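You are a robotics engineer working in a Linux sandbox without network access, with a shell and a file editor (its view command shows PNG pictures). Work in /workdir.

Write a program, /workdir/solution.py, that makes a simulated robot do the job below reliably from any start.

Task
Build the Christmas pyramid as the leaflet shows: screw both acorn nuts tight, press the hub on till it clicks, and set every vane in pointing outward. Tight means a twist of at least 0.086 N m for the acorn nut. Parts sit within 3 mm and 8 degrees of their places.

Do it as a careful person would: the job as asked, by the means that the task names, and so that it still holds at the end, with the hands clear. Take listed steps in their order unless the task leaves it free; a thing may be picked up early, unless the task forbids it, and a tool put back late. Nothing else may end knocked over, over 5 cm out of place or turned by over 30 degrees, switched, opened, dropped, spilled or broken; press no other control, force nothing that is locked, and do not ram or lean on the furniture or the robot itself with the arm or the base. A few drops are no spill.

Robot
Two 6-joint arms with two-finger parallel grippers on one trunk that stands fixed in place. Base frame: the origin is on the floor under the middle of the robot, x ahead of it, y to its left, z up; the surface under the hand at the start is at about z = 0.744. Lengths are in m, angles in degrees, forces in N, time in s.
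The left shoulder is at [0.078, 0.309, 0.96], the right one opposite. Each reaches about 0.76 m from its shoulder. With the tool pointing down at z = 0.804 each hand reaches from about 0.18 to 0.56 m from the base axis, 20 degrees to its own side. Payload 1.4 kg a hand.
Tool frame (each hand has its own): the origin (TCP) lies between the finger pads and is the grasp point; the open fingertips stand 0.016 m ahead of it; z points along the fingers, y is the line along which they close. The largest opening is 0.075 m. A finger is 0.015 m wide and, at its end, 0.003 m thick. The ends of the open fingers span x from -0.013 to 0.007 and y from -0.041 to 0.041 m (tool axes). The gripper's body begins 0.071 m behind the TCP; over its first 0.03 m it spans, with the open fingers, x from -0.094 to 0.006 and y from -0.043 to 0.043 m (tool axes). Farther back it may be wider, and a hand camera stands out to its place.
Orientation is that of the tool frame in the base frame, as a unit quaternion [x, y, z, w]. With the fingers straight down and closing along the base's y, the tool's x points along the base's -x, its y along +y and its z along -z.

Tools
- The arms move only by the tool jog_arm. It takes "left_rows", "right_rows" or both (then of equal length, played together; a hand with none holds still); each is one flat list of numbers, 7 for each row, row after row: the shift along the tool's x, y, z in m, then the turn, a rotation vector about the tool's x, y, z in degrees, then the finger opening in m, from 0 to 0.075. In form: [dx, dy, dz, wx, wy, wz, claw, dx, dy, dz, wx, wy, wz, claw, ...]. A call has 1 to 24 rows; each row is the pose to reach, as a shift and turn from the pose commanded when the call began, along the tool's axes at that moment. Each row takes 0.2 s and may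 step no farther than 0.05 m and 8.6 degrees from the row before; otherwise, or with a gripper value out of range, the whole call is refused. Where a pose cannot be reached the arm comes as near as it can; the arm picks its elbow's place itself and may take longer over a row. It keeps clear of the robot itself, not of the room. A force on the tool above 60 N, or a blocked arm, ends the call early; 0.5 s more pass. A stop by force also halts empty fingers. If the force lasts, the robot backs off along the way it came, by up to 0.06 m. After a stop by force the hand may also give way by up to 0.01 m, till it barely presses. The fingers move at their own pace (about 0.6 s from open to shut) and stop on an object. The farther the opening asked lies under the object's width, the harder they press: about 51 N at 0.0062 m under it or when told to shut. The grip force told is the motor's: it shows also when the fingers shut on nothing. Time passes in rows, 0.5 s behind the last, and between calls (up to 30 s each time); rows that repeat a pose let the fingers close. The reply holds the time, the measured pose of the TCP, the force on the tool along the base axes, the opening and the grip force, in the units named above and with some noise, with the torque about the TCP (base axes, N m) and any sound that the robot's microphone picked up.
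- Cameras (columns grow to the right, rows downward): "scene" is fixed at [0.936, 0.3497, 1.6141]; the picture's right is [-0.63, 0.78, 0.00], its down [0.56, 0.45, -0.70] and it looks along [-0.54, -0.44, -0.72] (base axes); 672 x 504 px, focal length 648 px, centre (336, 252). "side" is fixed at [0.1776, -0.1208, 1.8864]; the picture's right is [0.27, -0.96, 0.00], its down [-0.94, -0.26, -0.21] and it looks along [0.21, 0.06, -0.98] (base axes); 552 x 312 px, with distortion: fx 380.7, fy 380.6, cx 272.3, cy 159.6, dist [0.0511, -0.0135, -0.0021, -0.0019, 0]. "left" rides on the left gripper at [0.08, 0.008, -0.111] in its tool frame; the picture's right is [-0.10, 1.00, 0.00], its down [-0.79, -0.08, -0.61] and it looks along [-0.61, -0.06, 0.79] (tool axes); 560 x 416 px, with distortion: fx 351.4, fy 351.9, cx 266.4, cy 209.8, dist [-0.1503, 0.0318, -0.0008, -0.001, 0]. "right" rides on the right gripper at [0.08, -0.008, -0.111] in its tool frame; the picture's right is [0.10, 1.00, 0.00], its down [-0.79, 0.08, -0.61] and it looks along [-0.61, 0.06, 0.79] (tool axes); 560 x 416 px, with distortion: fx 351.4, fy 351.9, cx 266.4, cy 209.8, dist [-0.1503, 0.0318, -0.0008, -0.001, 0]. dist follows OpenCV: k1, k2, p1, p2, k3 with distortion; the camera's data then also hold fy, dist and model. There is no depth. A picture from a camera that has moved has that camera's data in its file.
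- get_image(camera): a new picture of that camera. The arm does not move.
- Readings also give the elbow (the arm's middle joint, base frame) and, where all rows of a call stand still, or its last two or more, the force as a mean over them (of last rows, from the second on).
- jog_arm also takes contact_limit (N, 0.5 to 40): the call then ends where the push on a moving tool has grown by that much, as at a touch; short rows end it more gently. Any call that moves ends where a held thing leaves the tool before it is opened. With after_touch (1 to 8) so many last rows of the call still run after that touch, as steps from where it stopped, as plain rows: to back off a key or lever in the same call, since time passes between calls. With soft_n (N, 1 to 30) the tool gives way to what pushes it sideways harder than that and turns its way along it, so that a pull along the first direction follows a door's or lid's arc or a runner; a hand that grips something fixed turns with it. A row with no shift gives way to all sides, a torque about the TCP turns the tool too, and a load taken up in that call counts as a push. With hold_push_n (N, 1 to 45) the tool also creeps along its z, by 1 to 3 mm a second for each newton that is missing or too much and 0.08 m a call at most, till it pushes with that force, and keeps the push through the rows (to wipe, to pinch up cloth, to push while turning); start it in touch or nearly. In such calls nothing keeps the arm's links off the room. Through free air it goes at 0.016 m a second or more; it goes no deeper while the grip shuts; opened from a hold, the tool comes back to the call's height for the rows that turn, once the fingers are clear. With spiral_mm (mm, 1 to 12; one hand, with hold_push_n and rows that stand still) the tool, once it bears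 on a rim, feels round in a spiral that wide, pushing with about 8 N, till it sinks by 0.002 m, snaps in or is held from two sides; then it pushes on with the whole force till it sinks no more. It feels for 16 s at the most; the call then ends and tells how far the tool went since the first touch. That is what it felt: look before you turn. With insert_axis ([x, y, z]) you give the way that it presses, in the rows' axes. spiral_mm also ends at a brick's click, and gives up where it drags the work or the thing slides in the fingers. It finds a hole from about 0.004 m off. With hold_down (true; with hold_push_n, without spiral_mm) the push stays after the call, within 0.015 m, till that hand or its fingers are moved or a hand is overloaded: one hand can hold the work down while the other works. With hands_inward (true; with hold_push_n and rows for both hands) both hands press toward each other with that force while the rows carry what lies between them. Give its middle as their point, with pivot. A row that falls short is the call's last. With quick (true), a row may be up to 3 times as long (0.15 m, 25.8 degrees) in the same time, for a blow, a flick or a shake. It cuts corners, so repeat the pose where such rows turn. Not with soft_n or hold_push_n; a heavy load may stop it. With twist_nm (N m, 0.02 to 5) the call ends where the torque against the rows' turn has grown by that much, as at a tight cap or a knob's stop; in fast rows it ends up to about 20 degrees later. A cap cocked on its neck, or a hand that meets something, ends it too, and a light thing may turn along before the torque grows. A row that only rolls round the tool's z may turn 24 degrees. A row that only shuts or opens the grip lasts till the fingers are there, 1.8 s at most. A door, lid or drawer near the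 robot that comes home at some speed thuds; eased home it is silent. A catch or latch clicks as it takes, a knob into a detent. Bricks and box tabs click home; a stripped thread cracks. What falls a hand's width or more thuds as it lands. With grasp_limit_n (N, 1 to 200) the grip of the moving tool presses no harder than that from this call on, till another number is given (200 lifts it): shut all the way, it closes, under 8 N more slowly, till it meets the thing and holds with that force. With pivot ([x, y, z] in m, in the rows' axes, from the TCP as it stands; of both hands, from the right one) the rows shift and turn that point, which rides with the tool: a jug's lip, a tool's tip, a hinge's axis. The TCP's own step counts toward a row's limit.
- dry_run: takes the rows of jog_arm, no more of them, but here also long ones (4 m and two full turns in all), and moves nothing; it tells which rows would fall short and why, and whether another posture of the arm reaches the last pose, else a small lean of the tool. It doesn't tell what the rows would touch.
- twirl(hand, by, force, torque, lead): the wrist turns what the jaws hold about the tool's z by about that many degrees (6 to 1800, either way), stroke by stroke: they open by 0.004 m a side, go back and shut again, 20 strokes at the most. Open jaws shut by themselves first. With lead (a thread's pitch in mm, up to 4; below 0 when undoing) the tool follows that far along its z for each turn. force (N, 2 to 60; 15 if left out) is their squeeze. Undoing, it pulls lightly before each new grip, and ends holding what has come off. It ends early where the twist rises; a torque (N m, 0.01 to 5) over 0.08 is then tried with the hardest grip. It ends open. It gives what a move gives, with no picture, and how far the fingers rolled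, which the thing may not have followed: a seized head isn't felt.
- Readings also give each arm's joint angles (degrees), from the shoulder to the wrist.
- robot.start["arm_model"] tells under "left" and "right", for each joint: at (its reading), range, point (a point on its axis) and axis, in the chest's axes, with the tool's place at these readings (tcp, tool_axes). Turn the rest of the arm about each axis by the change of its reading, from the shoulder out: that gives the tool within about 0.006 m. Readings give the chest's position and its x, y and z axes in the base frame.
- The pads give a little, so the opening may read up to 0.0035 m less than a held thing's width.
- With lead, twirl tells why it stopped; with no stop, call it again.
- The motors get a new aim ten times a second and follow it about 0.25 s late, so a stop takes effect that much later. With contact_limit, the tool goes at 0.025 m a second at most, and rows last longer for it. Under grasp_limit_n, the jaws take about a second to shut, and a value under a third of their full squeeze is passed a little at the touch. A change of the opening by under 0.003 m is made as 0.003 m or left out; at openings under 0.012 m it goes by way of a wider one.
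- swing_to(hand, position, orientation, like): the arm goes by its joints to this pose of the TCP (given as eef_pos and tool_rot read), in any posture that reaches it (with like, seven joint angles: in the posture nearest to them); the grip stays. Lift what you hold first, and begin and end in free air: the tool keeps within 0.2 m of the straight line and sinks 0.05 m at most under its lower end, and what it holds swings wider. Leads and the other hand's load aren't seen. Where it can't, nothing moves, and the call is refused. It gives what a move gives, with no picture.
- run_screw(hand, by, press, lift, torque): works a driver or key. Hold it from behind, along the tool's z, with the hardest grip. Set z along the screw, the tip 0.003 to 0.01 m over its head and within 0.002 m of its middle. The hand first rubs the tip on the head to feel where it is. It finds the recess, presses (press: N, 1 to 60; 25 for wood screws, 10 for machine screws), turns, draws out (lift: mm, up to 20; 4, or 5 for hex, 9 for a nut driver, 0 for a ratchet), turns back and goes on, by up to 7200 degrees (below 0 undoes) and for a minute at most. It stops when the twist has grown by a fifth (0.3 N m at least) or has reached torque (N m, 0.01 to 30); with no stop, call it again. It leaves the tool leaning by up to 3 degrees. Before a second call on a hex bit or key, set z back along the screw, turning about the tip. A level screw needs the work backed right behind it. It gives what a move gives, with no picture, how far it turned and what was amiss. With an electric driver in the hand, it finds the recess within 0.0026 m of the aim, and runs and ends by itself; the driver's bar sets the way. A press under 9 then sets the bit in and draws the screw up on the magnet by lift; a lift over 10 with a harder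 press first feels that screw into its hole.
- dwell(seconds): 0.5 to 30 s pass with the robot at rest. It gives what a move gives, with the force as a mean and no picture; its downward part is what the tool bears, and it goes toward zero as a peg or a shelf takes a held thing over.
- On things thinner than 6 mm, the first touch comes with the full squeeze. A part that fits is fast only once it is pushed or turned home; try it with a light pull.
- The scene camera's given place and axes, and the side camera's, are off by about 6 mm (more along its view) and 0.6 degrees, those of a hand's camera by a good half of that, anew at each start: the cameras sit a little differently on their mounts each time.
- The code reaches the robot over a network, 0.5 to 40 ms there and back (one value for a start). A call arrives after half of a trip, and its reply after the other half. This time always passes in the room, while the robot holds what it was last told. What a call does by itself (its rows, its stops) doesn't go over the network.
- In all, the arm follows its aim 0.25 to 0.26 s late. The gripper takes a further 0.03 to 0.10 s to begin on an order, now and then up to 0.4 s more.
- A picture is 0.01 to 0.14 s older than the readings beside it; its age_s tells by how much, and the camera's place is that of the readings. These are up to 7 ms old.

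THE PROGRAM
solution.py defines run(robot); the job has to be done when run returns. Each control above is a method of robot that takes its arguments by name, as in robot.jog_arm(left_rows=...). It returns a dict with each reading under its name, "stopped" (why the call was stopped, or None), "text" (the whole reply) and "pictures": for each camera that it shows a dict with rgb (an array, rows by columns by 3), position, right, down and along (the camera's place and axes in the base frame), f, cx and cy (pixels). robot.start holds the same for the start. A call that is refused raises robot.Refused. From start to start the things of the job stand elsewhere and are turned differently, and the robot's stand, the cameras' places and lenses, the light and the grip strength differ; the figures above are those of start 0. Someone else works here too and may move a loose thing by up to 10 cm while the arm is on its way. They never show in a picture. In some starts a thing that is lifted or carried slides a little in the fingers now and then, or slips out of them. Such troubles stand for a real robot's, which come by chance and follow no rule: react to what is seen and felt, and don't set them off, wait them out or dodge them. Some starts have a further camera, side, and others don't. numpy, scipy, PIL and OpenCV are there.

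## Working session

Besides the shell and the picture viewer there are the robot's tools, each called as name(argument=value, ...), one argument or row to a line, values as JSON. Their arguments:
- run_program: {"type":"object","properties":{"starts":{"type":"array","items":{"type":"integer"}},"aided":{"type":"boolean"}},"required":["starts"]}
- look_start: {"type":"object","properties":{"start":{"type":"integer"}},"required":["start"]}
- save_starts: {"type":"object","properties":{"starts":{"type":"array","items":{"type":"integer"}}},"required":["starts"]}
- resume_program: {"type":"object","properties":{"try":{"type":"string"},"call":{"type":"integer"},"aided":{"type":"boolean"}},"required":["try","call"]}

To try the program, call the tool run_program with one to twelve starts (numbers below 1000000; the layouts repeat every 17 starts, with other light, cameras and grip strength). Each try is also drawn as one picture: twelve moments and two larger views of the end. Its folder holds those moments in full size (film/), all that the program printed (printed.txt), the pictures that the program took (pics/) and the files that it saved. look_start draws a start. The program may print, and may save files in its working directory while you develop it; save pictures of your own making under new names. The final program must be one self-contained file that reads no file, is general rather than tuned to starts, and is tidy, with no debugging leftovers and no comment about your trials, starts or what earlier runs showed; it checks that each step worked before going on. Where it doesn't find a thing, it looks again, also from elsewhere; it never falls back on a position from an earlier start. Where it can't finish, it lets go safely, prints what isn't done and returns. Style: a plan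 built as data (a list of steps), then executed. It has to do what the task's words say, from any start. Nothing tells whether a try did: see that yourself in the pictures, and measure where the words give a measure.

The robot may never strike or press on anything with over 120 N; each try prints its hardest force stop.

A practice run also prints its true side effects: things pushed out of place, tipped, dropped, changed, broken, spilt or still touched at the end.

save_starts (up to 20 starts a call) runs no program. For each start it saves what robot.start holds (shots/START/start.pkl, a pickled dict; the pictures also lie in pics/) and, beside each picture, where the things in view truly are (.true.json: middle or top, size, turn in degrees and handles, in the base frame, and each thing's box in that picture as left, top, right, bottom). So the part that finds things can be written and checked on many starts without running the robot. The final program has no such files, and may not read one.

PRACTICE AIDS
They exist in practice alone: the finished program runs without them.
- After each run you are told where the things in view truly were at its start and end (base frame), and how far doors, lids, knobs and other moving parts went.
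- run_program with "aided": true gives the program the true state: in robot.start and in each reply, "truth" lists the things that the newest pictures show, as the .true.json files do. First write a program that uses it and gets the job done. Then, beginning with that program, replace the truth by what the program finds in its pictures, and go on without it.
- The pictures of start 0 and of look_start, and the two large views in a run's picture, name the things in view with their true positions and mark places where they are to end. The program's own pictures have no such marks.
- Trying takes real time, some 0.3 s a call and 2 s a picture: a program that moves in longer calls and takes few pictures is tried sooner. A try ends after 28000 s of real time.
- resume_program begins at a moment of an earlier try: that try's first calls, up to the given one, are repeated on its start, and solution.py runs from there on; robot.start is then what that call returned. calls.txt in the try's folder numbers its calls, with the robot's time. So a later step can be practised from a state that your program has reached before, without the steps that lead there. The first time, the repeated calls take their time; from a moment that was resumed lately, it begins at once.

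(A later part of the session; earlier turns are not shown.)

```bash
cd /workdir; cat src/55_kinds.py src/50_parts.py; cat w/ends.py
```

```text
# A grip: where the pads lie on the part, how wide the part is there, how wide the jaws open for it and the way back
# to be clear of the part (mm), what it costs beside the part's other grips, and its roll about the part's x axis.
Grip = namedtuple("Grip", "point width opening back cost roll", defaults=(0,))
# The patch that a part is spotted by: its paint if it has a striking one, its middle and its radius (mm).
Patch = namedtuple("Patch", "paint point radius")


@dataclass(eq=False)
class Kind:
    shape: Shape
    count: int
    patch: Patch
    grips: list
    depth: float                           # how far it goes into or over its seat (mm)
    weight: float                          # N
    rests: list                            # tilts about x and y in which it can lie besides standing
    stops: int = 1                         # how many of these it may be put down in
    settle: tuple = ()                     # a tilt from which it falls the right way when let go
    slant: float = 0.42                    # the sine of the steepest line along which jaws can close on it
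    nests: tuple = ()                      # if it is as round as a ball: tilts in which it lies steady on a hole
    grain: float = 0                       # the share of an outline that its ribs or its grain bear out by chance
    squeeze: float = 30                    # N
    dent: float = np.inf                   # if it is frail: by how many mm the jaws may close in on it
    push: float = 4                        # N, to seat it
    folds: int = 0                         # how many turns about its axis look alike (0: all)
    two_sided: bool = False                # whether it is the same upside down
    turns: int = 0                         # in how many turns it fits its seat (0: all)
    yaws: tuple = tuple(range(0, 360, 15))  # the turns about its axis in which it can be gripped
    skews: tuple = ()                      # tilts about x and y that the closing pads may give it
    twist: float = 0                       # degrees that it is turned on its seat before it is let go
    play: tuple = (0.3, 0.3)               # mm and degrees that it can move once it is built in
    askew: float = 6.5                     # degrees that it may seem to be off, and yet be in its seat


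UPSIDE_DOWN = (0, 180)
KINDS = {
    "carousel": Kind(carousel_shape(), 1, Patch(None, (0, 0, 9), 44),
                     [Grip((0, 0, 44), 13, 36, 50, 0), Grip((0, 0, 135), 4.8, 30, 45, 1)],
                     depth=PIN_TOP - WASHER_TOP, weight=0.5, rests=[(0, 106)], settle=(0, 20), folds=2,
                     play=((0.6, 0.6, 0.3), (0.6, 0.6, 7))),
    "hub": Kind(hub_shape(), 1, Patch(None, (0, 0, 12), 26),
                [Grip((0, 0, 10), 54, 72, 30, 0), Grip((0, 0, 4), 54, 72, 30, 3)],
                depth=HUB_BORE, weight=0.2, rests=[(0, 90), UPSIDE_DOWN], settle=(0, 25), push=8, folds=6,
                grain=0.15, play=((1.5, 1.5, 0.8), (0.7, 0.7, 7))),
    "tea light": Kind(light_shape(), 4, Patch(None, (0, 0, 13), 18),
                      [Grip((0, 0, 14.5), 37.8, 56, 30, 0), Grip((0, 0, 16), 37.8, 48, 30, 0.5)],
                      depth=CUP_DEPTH, weight=0.14, rests=[(0, 90)], settle=(0, 25), squeeze=7, dent=2.6, push=3,
                      askew=4.5),
    "spruce": Kind(spruce_shape(), 1, Patch("green", (0, 0, 21), 12),
                   [Grip((0, 0, 21), 23.5, 42, 48, 0), Grip((0, 0, 21), 23.5, 32, 48, 1)],
                   depth=RECESS_DEPTH, weight=0.06, rests=[(0, 101)], settle=(0, 16), squeeze=25, push=3),
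    "nut": Kind(nut_shape(), 2, Patch("red", (0, 0, 8.5), 11),
                [Grip((0, 0, 11), 23.4, opening, 32, cost) for opening, cost in ((38, 0), (31, 1), (27, 2))],
                depth=2.6, weight=0.05, rests=[(0, 139), UPSIDE_DOWN], settle=(0, 40), nests=(101, 115), grain=0.15,
                squeeze=20, push=2.5, twist=90, play=((1.5, 1.5, 0.5), 0.2), askew=40),
    "angel": Kind(angel_shape(), 1, Patch(None, (0, 0, 21), 12),
                  [Grip((0, 0, 17), 24.5, 42, 52, 0), Grip((0, 0, 17), 24.5, 33, 52, 1)],
                  depth=RECESS_DEPTH, weight=0.06, rests=[(0, 99)], settle=(0, 17), squeeze=25, push=3),
    "pillar": Kind(pillar_shape(), 2, Patch(None, (0, 0, 62), 50),
                   [Grip((0, 0, 112), 20.5, 42, 50, 0)] + [Grip((0, 0, z), 17, 30, 40, 100 / z) for z in (92, 66, 44)],
                   depth=TENON, weight=0.25, rests=[(0, 90)], folds=4, turns=4, play=(0.5, (0.8, 0.8, 0))),
    "beam": Kind(beam_shape(), 1, Patch(None, (0, 0, 8), 60),
                 [Grip((0, y, 8), 24.5, 42, 60, abs(y) / 25) for y in (0, -22, 22, -44, 44)],
                 depth=WASHER_TOP + SPINDLE_TOP - BEAM_SEAT, weight=0.25, rests=[(0, 90)], folds=2, turns=1,
                 two_sided=True, yaws=(90, 270), skews=((0, -9), (0, 9)), play=((2, 2, 0.3), (0.2, 0.2, 1))),
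    "vane": Kind(vane_shape(), 6, Patch(None, (70, 0, 20), 22),
                 [Grip((x, 0, z), 6.9, 22, 35, cost) for x, z, cost in ((9, 21, 0), (16, 21, 0.3), (4, 23, 1))]
                 + [Grip((14, 0, 15), 6.9, 22, 35, 3), Grip((15, -1.5, 18.2), 12.4, 19, 30, 0, 90)],
                 depth=PEG, weight=0.04, rests=[(-85, -13.5), (-36.6, 10.4), (140, 0), (164, 0)], stops=2,
                 settle=(-112, 0), slant=0.95, skews=((25, 0),), push=3, askew=5.5,
                 folds=1, turns=1, yaws=(0, 180), play=(0.3, 2)),
}
ROTOR = ("carousel", "hub")
HOLDERS = {"vane": RACK_PEGS, "pillar": STAND_HOLES}


class Part(Node):
    """A piece of the kit. Once it is built in, it has a seat and rides on the piece that holds it."""

    def __init__(self, name, where, parent=None):
        self.kind = KINDS[name]
        super().__init__(where, spread((1, 1, 0.3), 0.3), parent, self.kind.shape, name)
        self.seat, self.sure, self.fast = None, parent is not None, False
        self.tried = 0  # added to the costs of holds like those that were tried on it
        low, high = self.shape.corners.min(axis=0), self.shape.corners.max(axis=0)
        axes = [np.linspace(a, b, 2 * int((b - a) / (14 * MM)) + 3) for a, b in zip(low, high)]
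        dots = np.stack(np.meshgrid(*axes), axis=-1).reshape(-1, 3)
        self.dots = dots[self.shape.distance(dots, 4 * MM) < 2.5 * MM]

    @property
    def tilt(self):
        return angle_between(self.axis, Z)

    @property
    def patch(self):
        return apply(self.pose, np.array(self.kind.patch.point) * MM)

    def home(self, seat):
        """The nearest pose in which the part fits a seat."""
        yaw, turns = heading((inverse(seat.pose) @ self.pose)[:3, 0]), self.kind.turns
        return seat.pose @ spin(yaw - wrapped(yaw, 2 * np.pi / turns) if turns else yaw)

    def sits_in(self, seat, proud=2.3):
        """Whether the part is at a seat, and stands out of it by less than so many millimetres."""
        miss = difference(self.pose, self.home(seat))
        return norm(miss[:2]) < 6 * MM and -8 < miss[2] / MM < proud and norm(miss[3:]) < self.kind.askew * DEG

    def is_over(self, seat):
        """Whether the part is in the way of another one of its kind that is to go into this seat."""
        return self.shape.distance(apply(inverse(self.home(seat)) @ self.pose, self.dots), 10 * MM).min() < 4 * MM

    def build_in(self, seat):
        self.local, self.parent = inverse(seat.parent.pose) @ self.home(seat), seat.parent
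        self.seat, self.sure, self.cov = seat, True, spread(*self.kind.play)

    def come_loose(self):
        self.fix_to(None)
        self.seat, self.sure = None, False


# ---------------------------------------------------------------------------
# The kit, in millimetres. Each part's origin is the middle of its lowest face
# as it stands in the pyramid. The kit's own origin is under the base's pin,
# with x toward the leaflet.
# ---------------------------------------------------------------------------

TABLE_HEIGHT = 0.744
BOARD_X, BOARD_Y, BOARD_THICKNESS = (-179.6, 138.4), (-399.1, 399.1), 12
BASE_RADIUS, PLATE_TOP, BASE_TOP, WASHER_TOP, PIN_TOP = 108.9, 16.6, 18, 21, 41
CUPS = [(x * 65.4, y * 51.1) for x in (1, -1) for y in (-1, 1)]
CUP_DEPTH = 6
PILLAR_SPAN, TENON, SHOULDER, STUD_TOP = 74, 12, 124, 142
DISC_TOP, RECESS_SPAN, RECESS_DEPTH, SPINDLE_TOP = 9.2, 31, 6, 157
BEAM_SEAT, BEAM_TOP = BASE_TOP - TENON + SHOULDER, 10
NUT_SEAT, THREAD_LENGTH, THREAD_PITCH = SHOULDER + BEAM_TOP, 5.6, 1.0
HUB_TOP, HUB_BORE, SOCKET_SPAN, PEG = 15.5, 9.8, 18, 12
CLICK_TRAVEL = 1.5
RACK_PEGS = [(x, y, 10.1) for x in (-145, 5) for y in (-180, -260, -340)]
STAND_HOLES, STAND_TOP = [(89, 300, 2), (89, 360, 2)], 13.6
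BEAM_REST = (-159, 0, 8)
BATTEN_ENDS = [(x, y, 8) for x in (-176, -142) for y in (-40, 40)]


def base_shape():
    pin = Turned([(8.8, BASE_TOP), (8.8, WASHER_TOP, 1), (2.3, WASHER_TOP), (2.3, PIN_TOP)])
    plate = Turned([(111, 0), (111.3, 9.1), (109.4, 14.3), (108.1, PLATE_TOP)])
    cups = [Rim((x, y, PLATE_TOP), 19.55) for x, y in CUPS]
    mortises = [Rim((0, side * PILLAR_SPAN, PLATE_TOP), 5.3, 0) for side in (-1, 1)]
    return Shape([pin, plate], cups + mortises)


def tray_shape():
    board = box(BOARD_X, BOARD_Y, (-BOARD_THICKNESS, 0))
    stand = box((73.8, 105.2), (284.3, 375.7), (0, STAND_TOP))
    bars = [box((x + a, x + b), (-354.5, -165.5), (0, 21.4))
            for x in (-145, 5) for a, b in ((-14.1, 14.5), (38.8, 46.6))]
    battens = [box((-176, -142), (y - 4, y + 4), (0, 7.5)) for y in (-40, 40)]
    return Shape([board, stand] + bars, hidden=battens)


def carousel_shape():
    disc = Turned([(46.1, 0), (46.1, DISC_TOP, 1)])
    column = Turned([(8, DISC_TOP), (6.45, 12.5), (6.45, 54), (7.3, 56.5), (4.5, 60), (2.4, 60), (2.4, SPINDLE_TOP)])
    return Shape([disc, column], [Rim((side * RECESS_SPAN, 0, DISC_TOP), 9.3) for side in (-1, 1)])


def spruce_shape():
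    tiers = [(13.3, 9, 1), (7, 20.3), (11.35, 20.3, 1), (5.8, 31.5), (9, 31.5, 1), (0.3, 48.8)]
    return Shape([Turned([(8.95, 0), (8.95, 9)]), Turned(tiers)])


def angel_shape():
    head = [(6.9 * np.cos(a * DEG), 41.3 + 6.9 * np.sin(a * DEG)) for a in (-60, -25, 10, 40, 70, 90)]
    return Shape([Turned([(8.95, 0), (8.95, 9.2)]), Turned([(12.6, 9.2, 1), (5.8, 34.4)]),
                  Turned(head)])


def light_shape():
    return Shape([Turned([(18.9, 0), (18.9, 15.9, 1)])])


def pillar_shape():
    turned = [(10.5, TENON), (10.5, 16), (7.8, 20), (9.8, 24, 1), (9.8, 27.5, 1), (7.8, 32), (8.9, 52), (8.1, 104.3),
              (9.9, 108.3, 1), (9.9, 112, 1), (7.8, 116), (10.5, 120), (10.5, SHOULDER, 1)]
    return Shape([box((-5, 5), (-5, 5), (0, TENON)), Turned(turned),
                  Turned([(2.7, SHOULDER), (2.7, STUD_TOP - 1), (1.7, STUD_TOP)])])


def beam_shape():
    ends = [(12.25 * np.sin(a), side * (PILLAR_SPAN + 12.25 * np.cos(a)), z)
            for a in np.linspace(-np.pi / 2, np.pi / 2, 7) for side in (-1, 1) for z in (0, BEAM_TOP)]
    holes = [Rim((0, y, BEAM_TOP), radius) for y, radius in ((-PILLAR_SPAN, 3.7), (0, 3.2), (PILLAR_SPAN, 3.7))]
    return Shape([Convex(ends)], holes)


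def nut_shape():
    body = Turned([(10.8, 0, 1), (11.7, 10.1), (10.1, 14.2), (5.8, 17.5), (1, 19.1)])
    return Shape([body], [Rim((0, 0, 0), 3.65, up=-1)])


def hub_shape():
    sockets = [Rim((SOCKET_SPAN * np.cos(a), SOCKET_SPAN * np.sin(a), 15.1), 3.3, a) for a in np.arange(6) * np.pi / 3]
    return Shape([Turned([(27, 0), (27, 15.1, 1)])], sockets + [Rim((0, 0, 0), 2.8, up=-1)])


def vane_shape():
    outline = [(34.5, 7.15), (84.05, 20.95), (94.05, 14), (97, 0.5)]
    blade = np.array([(x, side * y, z) for x, y in outline for side in (-1, 1) for z in (-0.7, 0.7)])
    return Shape([box((-3, 3), (-3, 3), (0, PEG)), box((-3.7, 47.8), (-3.45, 3.45), (PEG, 24.4)),
                  Convex(blade @ rot(27.3 * DEG * X).T + [0, 0, 20.5], crease=100)])
import cv2,glob,sys,numpy as np
T=[]
for d in sorted(glob.glob(f'/workdir/runs/{sys.argv[1]}_start*')):
    fs=sorted(glob.glob(f'{d}/pics/*_{sys.argv[2]}.png'),key=lambda f:int(f.split('/')[-1].split('_')[0]))
    im=cv2.imread(fs[-1])[0:290,100:440][::-1,::-1].copy(); cv2.putText(im,d[-3:],(5,22),0,.7,(0,255,255),2); T.append(cv2.resize(im,None,fx=1.15,fy=1.15,interpolation=cv2.INTER_CUBIC))
cv2.imwrite('/workdir/w/'+sys.argv[3],np.vstack([np.hstack(T[i:i+4]) for i in (0,4,8)]))
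```

```bash
cd /workdir; cat > w/sheet.py <<'E'
import cv2,glob,sys,numpy as np
d=sys.argv[1]; a,b=int(sys.argv[2]),int(sys.argv[3]); st=int(sys.argv[4]) if len(sys.argv)>4 else 1
fs=sorted(glob.glob(f'/workdir/runs/{d}/pics/*.png'),key=lambda f:int(f.split('/')[-1].split('_')[0]))
T=[]
for i in range(a,b,st):
    if i>=len(fs): break
    im=cv2.resize(cv2.imread(fs[i]),(448,333),interpolation=cv2.INTER_AREA); cv2.putText(im,f"{i} "+fs[i].split('/')[-1],(5,22),0,.6,(0,255,255),2); T.append(im)
while len(T)%3: T.append(T[0]*0)
cv2.imwrite('/workdir/w/a.png',np.vstack([np.hstack(T[i:i+3]) for i in range(0,len(T),3)]))
E
python w/sheet.py 067_start226 120 132
```

```text
(no output)
```

View /workdir/w/a.png

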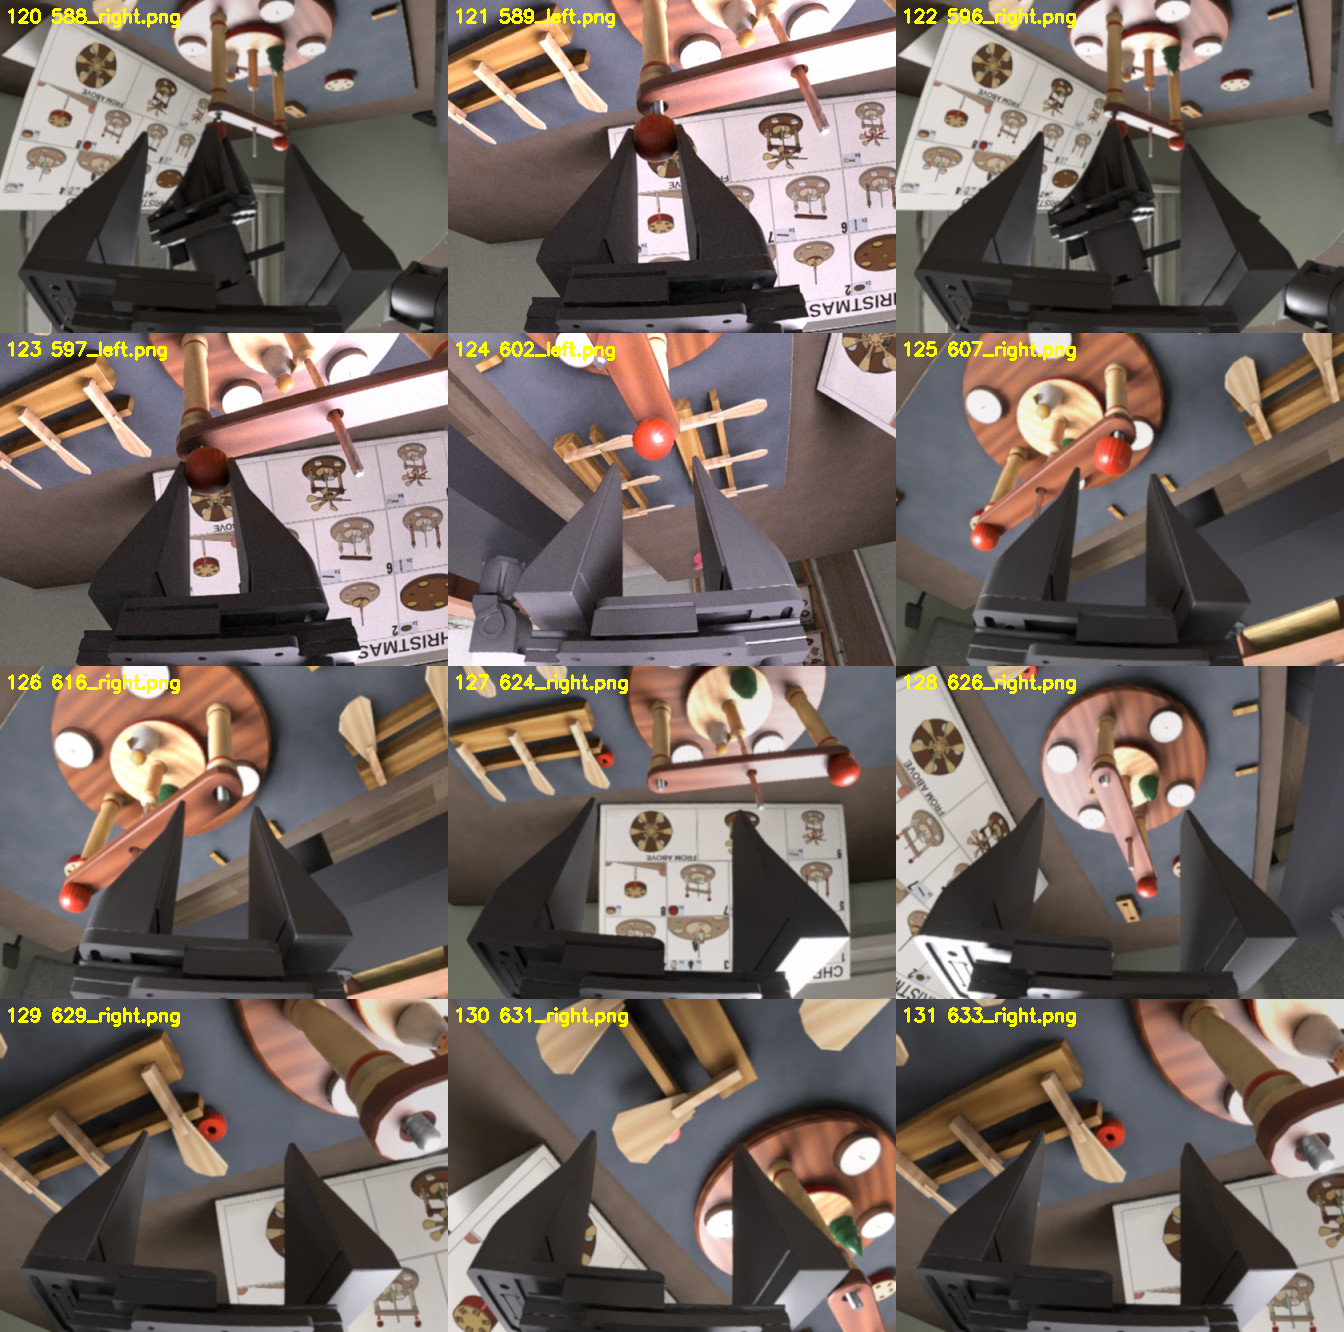

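```bash
cd /workdir; python w/sheet.py 067_start226 137 149
```

```text
(no output)
```

View /workdir/w/a.png

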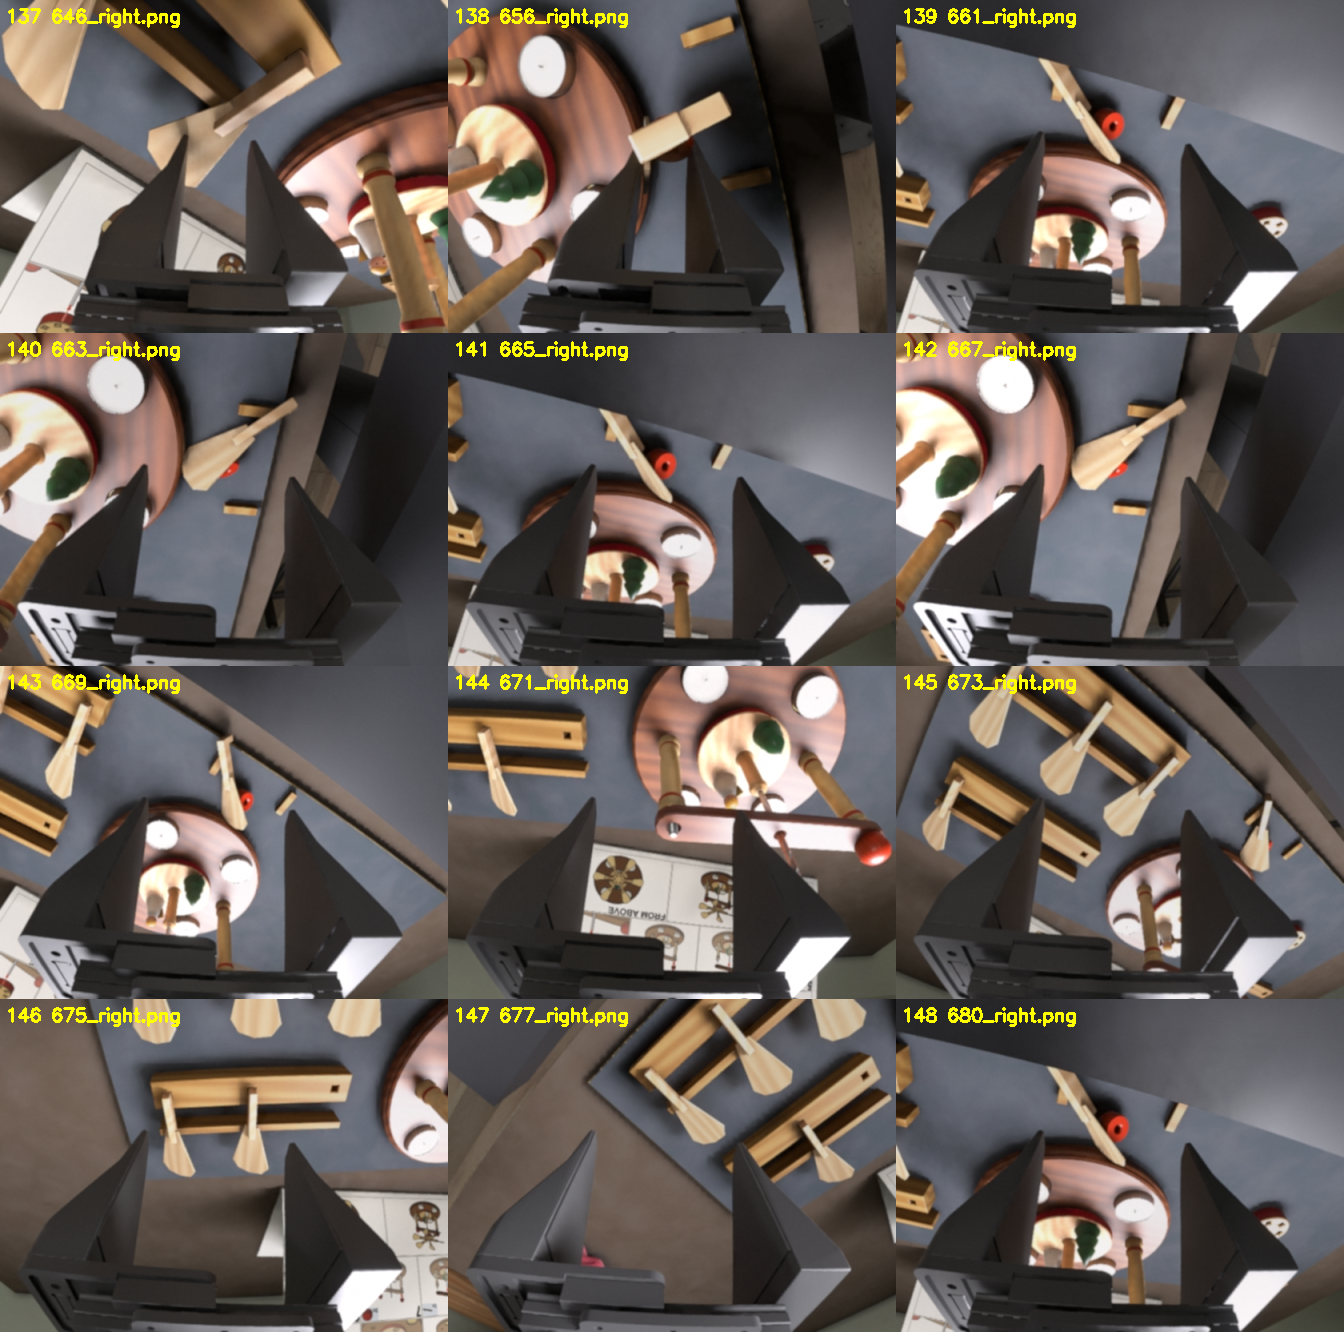

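```bash
cd /workdir; cat src/80_find.py
```

```text
# ---------------------------------------------------------------------------
# Finding the kit and its loose parts.
# ---------------------------------------------------------------------------

def grid(xs, ys, step, z=0.0):
    return np.stack(np.meshgrid(np.arange(*xs, step), np.arange(*ys, step), z, indexing="ij"), axis=-1)[:, :, 0]


def all_ways(step):
    """Turns that point the z axis every way, about a step apart."""
    return [spin(yaw) @ pose(rot(tilt * Y)) for tilt in np.arange(0, np.pi + step / 2, step)
            for yaw in np.linspace(0, 2 * np.pi, int(2 * np.pi * abs(np.sin(tilt)) / step) + 1, endpoint=False)]


def peaks(values, window, count):
    """Indices of the highest local maxima of a map."""
    values = values.astype(np.float32)
    found = np.argwhere((values >= cv2.dilate(values, np.ones((window, window), np.uint8))) & (values > 0))
    return tuple(found[np.argsort(-values[tuple(found.T)])[:count]].T)


# Where to look: x and y on the board (mm), distance (m), steepness and swing (degrees).
FIRST_LOOKS = {"right": [(-30, -120, 0.36, 60, 0), (0, 0, 0.3, 50, 20)], "left": [(0, 90, 0.38, 60, 0)]}
SWEEPS = [[(-80, 190, 0.32, 75, -20), (20, 300, 0.32, 65, -30), (-70, 370, 0.32, 75, 20), (40, 380, 0.32, 60, 10)],
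          [(60, 470, 0.32, 60, -20), (-120, 470, 0.32, 70, -20), (-170, 290, 0.32, 80, 0), (-150, 110, 0.32, 70, 20),
           (90, 190, 0.34, 60, 20)],
          [(-120, -30, 0.32, 70, -20), (80, -80, 0.34, 60, -20), (-70, -200, 0.32, 70, 20), (60, -300, 0.32, 60, 0),
           (-90, -380, 0.32, 70, -20)]]


class Finder:
    CERTAIN, LIKELY, POSSIBLE = 0.63, 0.54, 0.42
    CELL = 0.09

    def __init__(self, bench, planner):
        self.bench, self.planner = bench, planner

    # The kit, from the fixed cameras.

    def kit_guesses(self, view, things):
        """Looks for the base's round rim, then turns the rest of the kit about it."""
        places = grid((0.2, 0.8), (-0.4, 0.4), 8 * MM, TABLE_HEIGHT + BOARD_THICKNESS * MM)
        rim, tangents = Rim((0, 0, BASE_TOP), BASE_RADIUS).edges(Z, 16 * MM)
        places = places[peaks(view.matches(places[:, :, None] + rim, tangents, 2.5).mean(axis=-1), 7, 8)]
        guesses = []
        for place in places:
            self.bench.kit.local = shift(place)
            outlines = [Outline(view, thing, things, 8) for thing in things]
            points = np.vstack([apply(o.thing.local, o.points) for o in outlines])
            tangents = np.vstack([o.tangents for o in outlines])
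            turns = spin(np.radians(np.arange(-30, 31, 1.5)))
            poses = shift(place + grid((-0.008, 0.01), (-0.008, 0.01), 0.008).reshape(-1, 1, 3)) @ turns
            scores = view.matches(apply(poses, points), apply(turns, tangents), 2.0).sum(axis=-1) / (len(points) + 30)
            guesses.append((scores.max() - np.median(scores), poses.reshape(-1, 4, 4)[np.argmax(scores)]))
        return [guess for _, guess in sorted(guesses, key=lambda entry: -entry[0])[:2]]

    def fit_kit(self, pictures):
        """Fits the kit to the fixed cameras' pictures. Tells whether it is there."""
        bench = self.bench
        views = [View(picture, Node(camera_pose(picture), spread(7, 0.5)), bench.robot_nodes() + [bench.trunk])
                 for picture in pictures]
        things, found = [bench.tray, bench.base] + bench.parts, []
        bench.kit.cov = spread((15, 15, 9), (0, 0, 1.5))
        for guess in [guess for view in views for guess in self.kit_guesses(view, things)]:
            bench.kit.local = guess
            fit = Fit(views, things, [bench.kit] + [view.camera for view in views], things)
            fit.search(200, 8).search(20, 3).refine()
            found.append((fit.quality, bench.kit.local))
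            fit.undo()
            if fit.quality > 0.6:
                break
        quality, bench.kit.local = max(found, key=lambda entry: entry[0], default=(0, np.eye(4)))
        return quality > 0.5

    def find_kit(self):
        robot = self.bench.robot
        names = [name for name in robot.start["pictures"] if name not in HANDS]
        if not self.fit_kit([robot.start["pictures"][name] for name in names]):
            self.bench.kit.local = shift(-Z)
            for hand in self.bench.hands:
                hand.glide(shift(0.05 * Z) @ hand.pose, step=12 * MM)
                self.planner.park(hand)
            if not self.fit_kit([robot.get_image(camera=name)["pictures"][name] for name in names]):
                raise Trouble("the kit is nowhere to be seen")

    # Loose parts, in views that are at hand.

    def bare(self, view):
        """Which pixels show the table, the board or the base, away from all that is known to be there."""
        bench = self.bench
        coarse = grid((4, view.size[0] + 4), (4, view.size[1] + 4), 8)[..., :2]
        rays, height = view.rays(coarse), view.camera.position[2] - bench.kit.position[2] - MM
        ends = view.camera.position + rays * height / np.maximum(-rays[:, 2:], 0.25)
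        known = view.blockers + [thing for thing in bench.things if thing is not bench.base]
        bare = (view.visible(ends, known) & (rays[:, 2] < -0.35)).reshape(coarse.shape[:2])
        bare = np.kron(bare.T, np.ones((8, 8), np.uint8))[:view.size[1], :view.size[0]]
        rims = view.pixels(apply(bench.base.pose, Outline(view, bench.base, []).points))[0].astype(int)
        bare[rims[:, 1], rims[:, 0]] = 0
        return cv2.erode(bare, np.ones((13, 13), np.uint8))

    def seeds(self, patch, views, bares):
        """Places where the views agree on a patch of this paint and size."""
        bench, step = self.bench, 4 * MM
        places = apply(bench.kit.pose, grid((-0.25, 0.18), (-0.56, 0.6), step))
        places[..., 2] = bench.floor(places) + 13 * MM
        total, count = np.zeros(places.shape[:2]), np.zeros(places.shape[:2])
        for view, bare in zip(views, bares):
            pixels, seen = view.pixels(places)
            columns, rows = pixels[seen].astype(int).T
            if patch.paint:
                signs = view.painted(patch.paint) * bare
            else:
                signs = view.ringed(bare, patch.radius * MM, places[..., 2].mean())
            total[seen] += signs[rows, columns]
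            count[seen] += 0.3 + 0.7 * bare[rows, columns]
        total, count = (cv2.GaussianBlur(a, (0, 0), 0.25 * patch.radius * MM / step) for a in (total, count))
        return places[peaks(total / (count + 0.7) - 0.03, 7, 14)]

    def lies(self, part, seed, views):
        """The likeliest ways for a part to rest with its patch near the seed: standing, lying and leaning."""
        kind, bench = part.kind, self.bench
        own = spin(np.radians(np.arange(0, 360 / kind.folds, 12) if kind.folds else [0]))
        yaws = spin(np.radians(np.arange(0, 360, 30 if part.shape.radius < 0.05 else 12)))
        lying = [yaw @ tilted(rest) for rest in kind.rests if rest != UPSIDE_DOWN for yaw in yaws]
        groups = [(own, 1), (lying, 2)] + [([tilted(UPSIDE_DOWN)], 1)] * (UPSIDE_DOWN in kind.rests)
        downhill = bench.downhill(seed, kind.patch.radius * MM + 4 * MM)
        if downhill is not None:
            leaning = [pose(rot(np.cross(Z, downhill) * tilt * DEG)) @ turn for tilt in (15, 25, 35) for turn in own]
            groups.append((leaning, 1))
        reach = max(8, 0.3 * kind.patch.radius) * MM
        shifts, likeliest = grid((-reach, reach + MM), (-reach, reach + MM), 2.6 * MM).reshape(-1, 1, 3), []
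        for turns, count in groups:
            found = []
            for turn in turns:
                where, scores = bench.landed(part.shape, shift(seed) @ turn @ inverse(at(*kind.patch.point))), 0
                for view in views:
                    eye = apply(inverse(where), view.camera.position)
                    points, tangents = part.shape.edges(eye, part.shape.radius / 9)
                    scores += view.matches(apply(where, points) + shifts, apply(turn, tangents), 2.0).mean(axis=1)
                found.append((scores.max(), shift(shifts[np.argmax(scores), 0]) @ where))
            likeliest += [where for _, where in sorted(found, key=lambda entry: -entry[0])[:count]]
        return likeliest

    def tumbles(self, part, centre, views, novelties):
        """Poses of a part, turned any way at all and with its middle in a cell round a point, and their scores."""
        shape, steps, shifts, found = part.shape, np.arange(-self.CELL / 2, self.CELL / 2, 3.5 * MM), [], []
        places = np.stack(np.meshgrid(steps, steps, steps), axis=-1).reshape(-1, 3)
        for view in views:
            moves = 3 * np.round((view.pixels(centre + places)[0] - view.pixels(centre)[0]) / 3).astype(int)
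            shifts.append(np.unique(moves @ [1, view.size[0]], return_inverse=True))
        rolls = np.eye(4)
        if part.kind.turns == 1:
            longest = np.eye(3)[np.argmax(np.ptp(shape.corners, axis=0))]
            rolls = spin(np.radians(np.arange(0, 360, 30))) @ pose(tilt_onto(longest, Z))
        for turn in (np.array(all_ways(12 * DEG))[:, None] @ rolls).reshape(-1, 4, 4):
            where, scores = shift(centre) @ turn @ shift(-shape.centre), 0
            for view, novelty, (offsets, index) in zip(views, novelties, shifts):
                eye = apply(inverse(where), view.camera.position)
                points, tangents = shape.edges(eye, shape.radius / 7)
                pixels, _, bins = view.strokes(apply(where, points), apply(turn, tangents))
                cells = bins * view.size.prod() + np.round(pixels).astype(int) @ [1, view.size[0]]
                lengths = np.sqrt(np.maximum(1 - (tangents @ unit(eye)) ** 2, 0))
                scores = scores + (lengths @ (novelty.take(cells[:, None] + offsets, mode="clip") - 0.35))[index]
            bottoms = places[:, 2] + apply(where, shape.corners)[:, 2].min()
            scores[bottoms < self.bench.kit.position[2] - 18 * MM] = -np.inf
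            found.append((scores.max(), shift(places[np.argmax(scores)]) @ where))
        return found

    def rummage(self, part, views):
        """A part that fell may lean on anything. Moves it to where it best explains the edges left over."""
        bench, middle, found = self.bench, part.middle, [(0, part.pose)]
        novelties, around = [view.novelty(bench.things, 3) for view in views], bench.things + [bench.table]
        heights = np.arange(bench.floor(middle) - 10 * MM, middle[2], self.CELL) + self.CELL / 2
        corners = itertools.product((-self.CELL / 2, self.CELL / 2), repeat=2)
        cells = [np.r_[middle[:2] + corner, height] for corner in corners for height in heights]
        tumbles = [entry for cell in cells for entry in self.tumbles(part, cell, views, novelties)]
        for _, part.local in sorted(tumbles, key=lambda entry: -entry[0])[:60]:
            carried = lever(part.position - part.middle)
            fit = bench.measure(part, views, carried @ spread(4, 8) @ carried.T, tries=16)
            if abs(self.planner.gaps_to(around, apply(part.pose, part.dots), 0.0).min()) < 6 * MM:
                found.append((fit.evidence, part.local))
        _, part.local = max(found, key=lambda entry: entry[0])

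    def examine(self, name, seed, views, guesses=()):
        """The part of this kind that best explains the edges round a seed, and how well it does."""
        bench, part = self.bench, Part(name, shift(seed))
        probes = seed + grid((-0.012, 0.013), (-0.012, 0.013), 0.012).reshape(-1, 3)
        worth = [view.visible(probes, view.blockers + bench.things).mean() / norm(view.camera.position - seed)
                 for view in views]
        views = [views[k] for k in np.argsort(worth)[::-1][:3] if worth[k] > 0]
        if not views:
            return 0.0, part

        def fitted(where, cov, bonus):
            part.local = where
            fit = bench.measure(part, views, cov, tries=16)
            merit = fit.quality * fit.count / (fit.count + 10) + bonus
            return fit.evidence + (bonus - part.kind.grain) * fit.count, merit, part.local, 3 * fit.covariance(part)

        found = [fitted(at(0, 0, 0.7) @ where, spread((4, 4, 0.4), (0.4, 0.4, 5)), 0.01) if where[2, 2] > 0.995
                 else fitted(where, spread((4, 4, 2), (5, 5, 12)), -0.01) for where in self.lies(part, seed, views)]
        found += [fitted(where, spread(3, 3), -0.04) for where in guesses]
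        _, merit, where, _ = max(found, key=lambda entry: entry[0])
        if merit > 0.3:
            centre = np.array(part.kind.patch.point) * MM
            for turn in all_ways(30 * DEG) if part.kind.nests else [pose(where[:3, :3])]:
                tumbled, carried = shift(apply(where, centre)) @ turn @ shift(-centre), lever(-apply(turn, centre))
                found.append(fitted(tumbled, carried @ spread(3, 11) @ carried.T, -0.06))
        _, merit, where, cov = max(found, key=lambda entry: entry[0])
        if part.kind.turns > 1 and merit > self.POSSIBLE:
            rolled = where @ spin(np.linspace(0, 2 * np.pi / part.kind.turns, 30, endpoint=False))
            where = max((fitted(each, spread(1, 0.5), 0) for each in rolled), key=lambda entry: entry[0])[2]
        part.local, part.cov = where, cov
        if part.kind.two_sided and part.tilt > 90 * DEG:
            part.local = part.local @ shift(2 * part.shape.centre) @ tilted(UPSIDE_DOWN)
        if not part.kind.folds:
            part.local = part.local @ spin(heading(part.local[2, :3]))
        inside = self.planner.gaps_to(bench.parts + [bench.leaflet], apply(part.pose, part.dots), 0.0) < -MM
        return merit * (inside.mean() < 0.15), part

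    def spot(self, views):
        """Adds the missing parts that these views show, and looks closer at what may be one."""
        bench, doubtful, bares = self.bench, [], [self.bare(view) for view in views]
        for name, kind in KINDS.items():
            for seed in self.seeds(kind.patch, views, bares) if bench.missing(name) else ():
                if bench.missing(name):
                    merit, part = self.examine(name, seed, views)
                    if merit > self.CERTAIN:
                        part.sure = part.tilt < 2 * DEG and name != "nut"
                        bench.parts.append(part)
                    elif merit > self.POSSIBLE:
                        doubtful.append((merit, part))
        for _, part in sorted(doubtful, key=lambda entry: -entry[0]):
            if bench.missing(part.name) and all(norm(part.middle - other.middle) > 18 * MM for other in bench.parts):
                bench.parts.append(part)
                self.inspect(part)

    # Going to look.

    def view_of(self, target, distance, steep, swing, hands=None):
        """A view of the target from the hand that gets the best one, as a list."""
        options = [(hand, *self.planner.viewpoint(hand, target, distance, steep, swing))
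                   for hand in hands or self.bench.hands]
        hand, tool, cost = min(options, key=lambda option: option[2] + 20 * norm(target - option[0].arm.foot))
        if cost == np.inf:
            return []
        hand.opening = OPEN
        with contextlib.suppress(Trouble):
            self.planner.go(hand, tool)
        return [self.bench.look(hand)]

    def sweep(self, stops, hands=None):
        return [view for x, y, *how in stops
                for view in self.view_of(apply(self.bench.kit.pose, [x * MM, y * MM, 0]), *how, hands)]

    def inspect(self, part):
        """Looks at a loose part from two sides, and strikes it off if it is not there. Gives the views."""
        bench, known, drops = self.bench, part, np.arange(0, 0.4, 2 * MM)
        bench.parts.remove(part)
        dots = apply(part.pose, part.dots) - drops[:, None, None] * Z
        drop = drops[np.argmax(self.planner.gaps_to(bench.things + [bench.table], dots, 0.0).min(axis=1) < 5 * MM)]
        part = Part(part.name, shift(-drop * Z) @ part.pose)
        bench.parts.append(part)
        views = [view for how in ((45, -40), (62, 40))
                 for view in self.view_of(part.patch, 0.21 + 1.2 * part.shape.radius, *how)]
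        bench.parts.remove(part)
        merit, found = self.examine(part.name, part.patch, views, [part.pose])
        if views and merit < self.CERTAIN + 0.05:
            self.rummage(part, views)
            better, tumbled = self.examine(part.name, part.patch, views, [part.pose])
            if better > max(merit, self.LIKELY) + 0.06:
                merit, found = better, tumbled
        if merit > self.LIKELY:
            unmoved = norm(found.middle - known.middle) < 6 * MM and angle_between(found.axis, known.axis) < 15 * DEG
            found.sure, found.tried = True, known.tried * unmoved
            bench.parts.append(found)
        return views

    def search(self, views, near=None):
        """Looks for all missing parts: in these views, then over more and more of the table, from near a point on."""
        sweeps = SWEEPS
        if near is not None:
            near = apply(inverse(self.bench.kit.pose), near)[:2] / MM
            sweeps = sorted(SWEEPS, key=lambda stops: norm(np.array(stops)[:, :2] - near).min())
        for stops in [[]] + sweeps:
            if any(self.bench.missing(name) for name in KINDS):
                views = views[-2:] + self.sweep(stops)
                self.spot(views)

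    def find_shelf(self):
        """The robot's shelf may all but overhang the kit, so it pays to know its edge, and keep just off it."""
        bench, guess = self.bench, self.bench.trunk.local
        edge = np.array([0.19, bench.kit.position[1], 0.79])
        views = [view for hand, swing in zip(bench.hands, (10, 40))
                 for view in self.view_of(edge, 0.26, 55, swing, [hand])]
        bench.trunk.local = np.eye(4)
        fit = bench.measure(bench.trunk, views, spread((4.5, 0, 3.5), (0, 0, 0.5)), tries=300)
        margin = at(np.interp(fit.quality, (0.45, 0.7), (10, 4)), 0, 4)
        bench.trunk.local = margin @ bench.trunk.local if fit.quality > 0.45 and fit.count > 30 else guess

    def survey(self):
        """Finds the kit, lets each hand learn where it is from it, and finds the loose parts."""
        left, right = self.bench.hands
        self.find_kit()
        self.sweep(FIRST_LOOKS["right"], [right])
        self.spot(self.sweep(FIRST_LOOKS["left"] + SWEEPS[0], [left]))
        self.find_shelf()
        self.search([])
```

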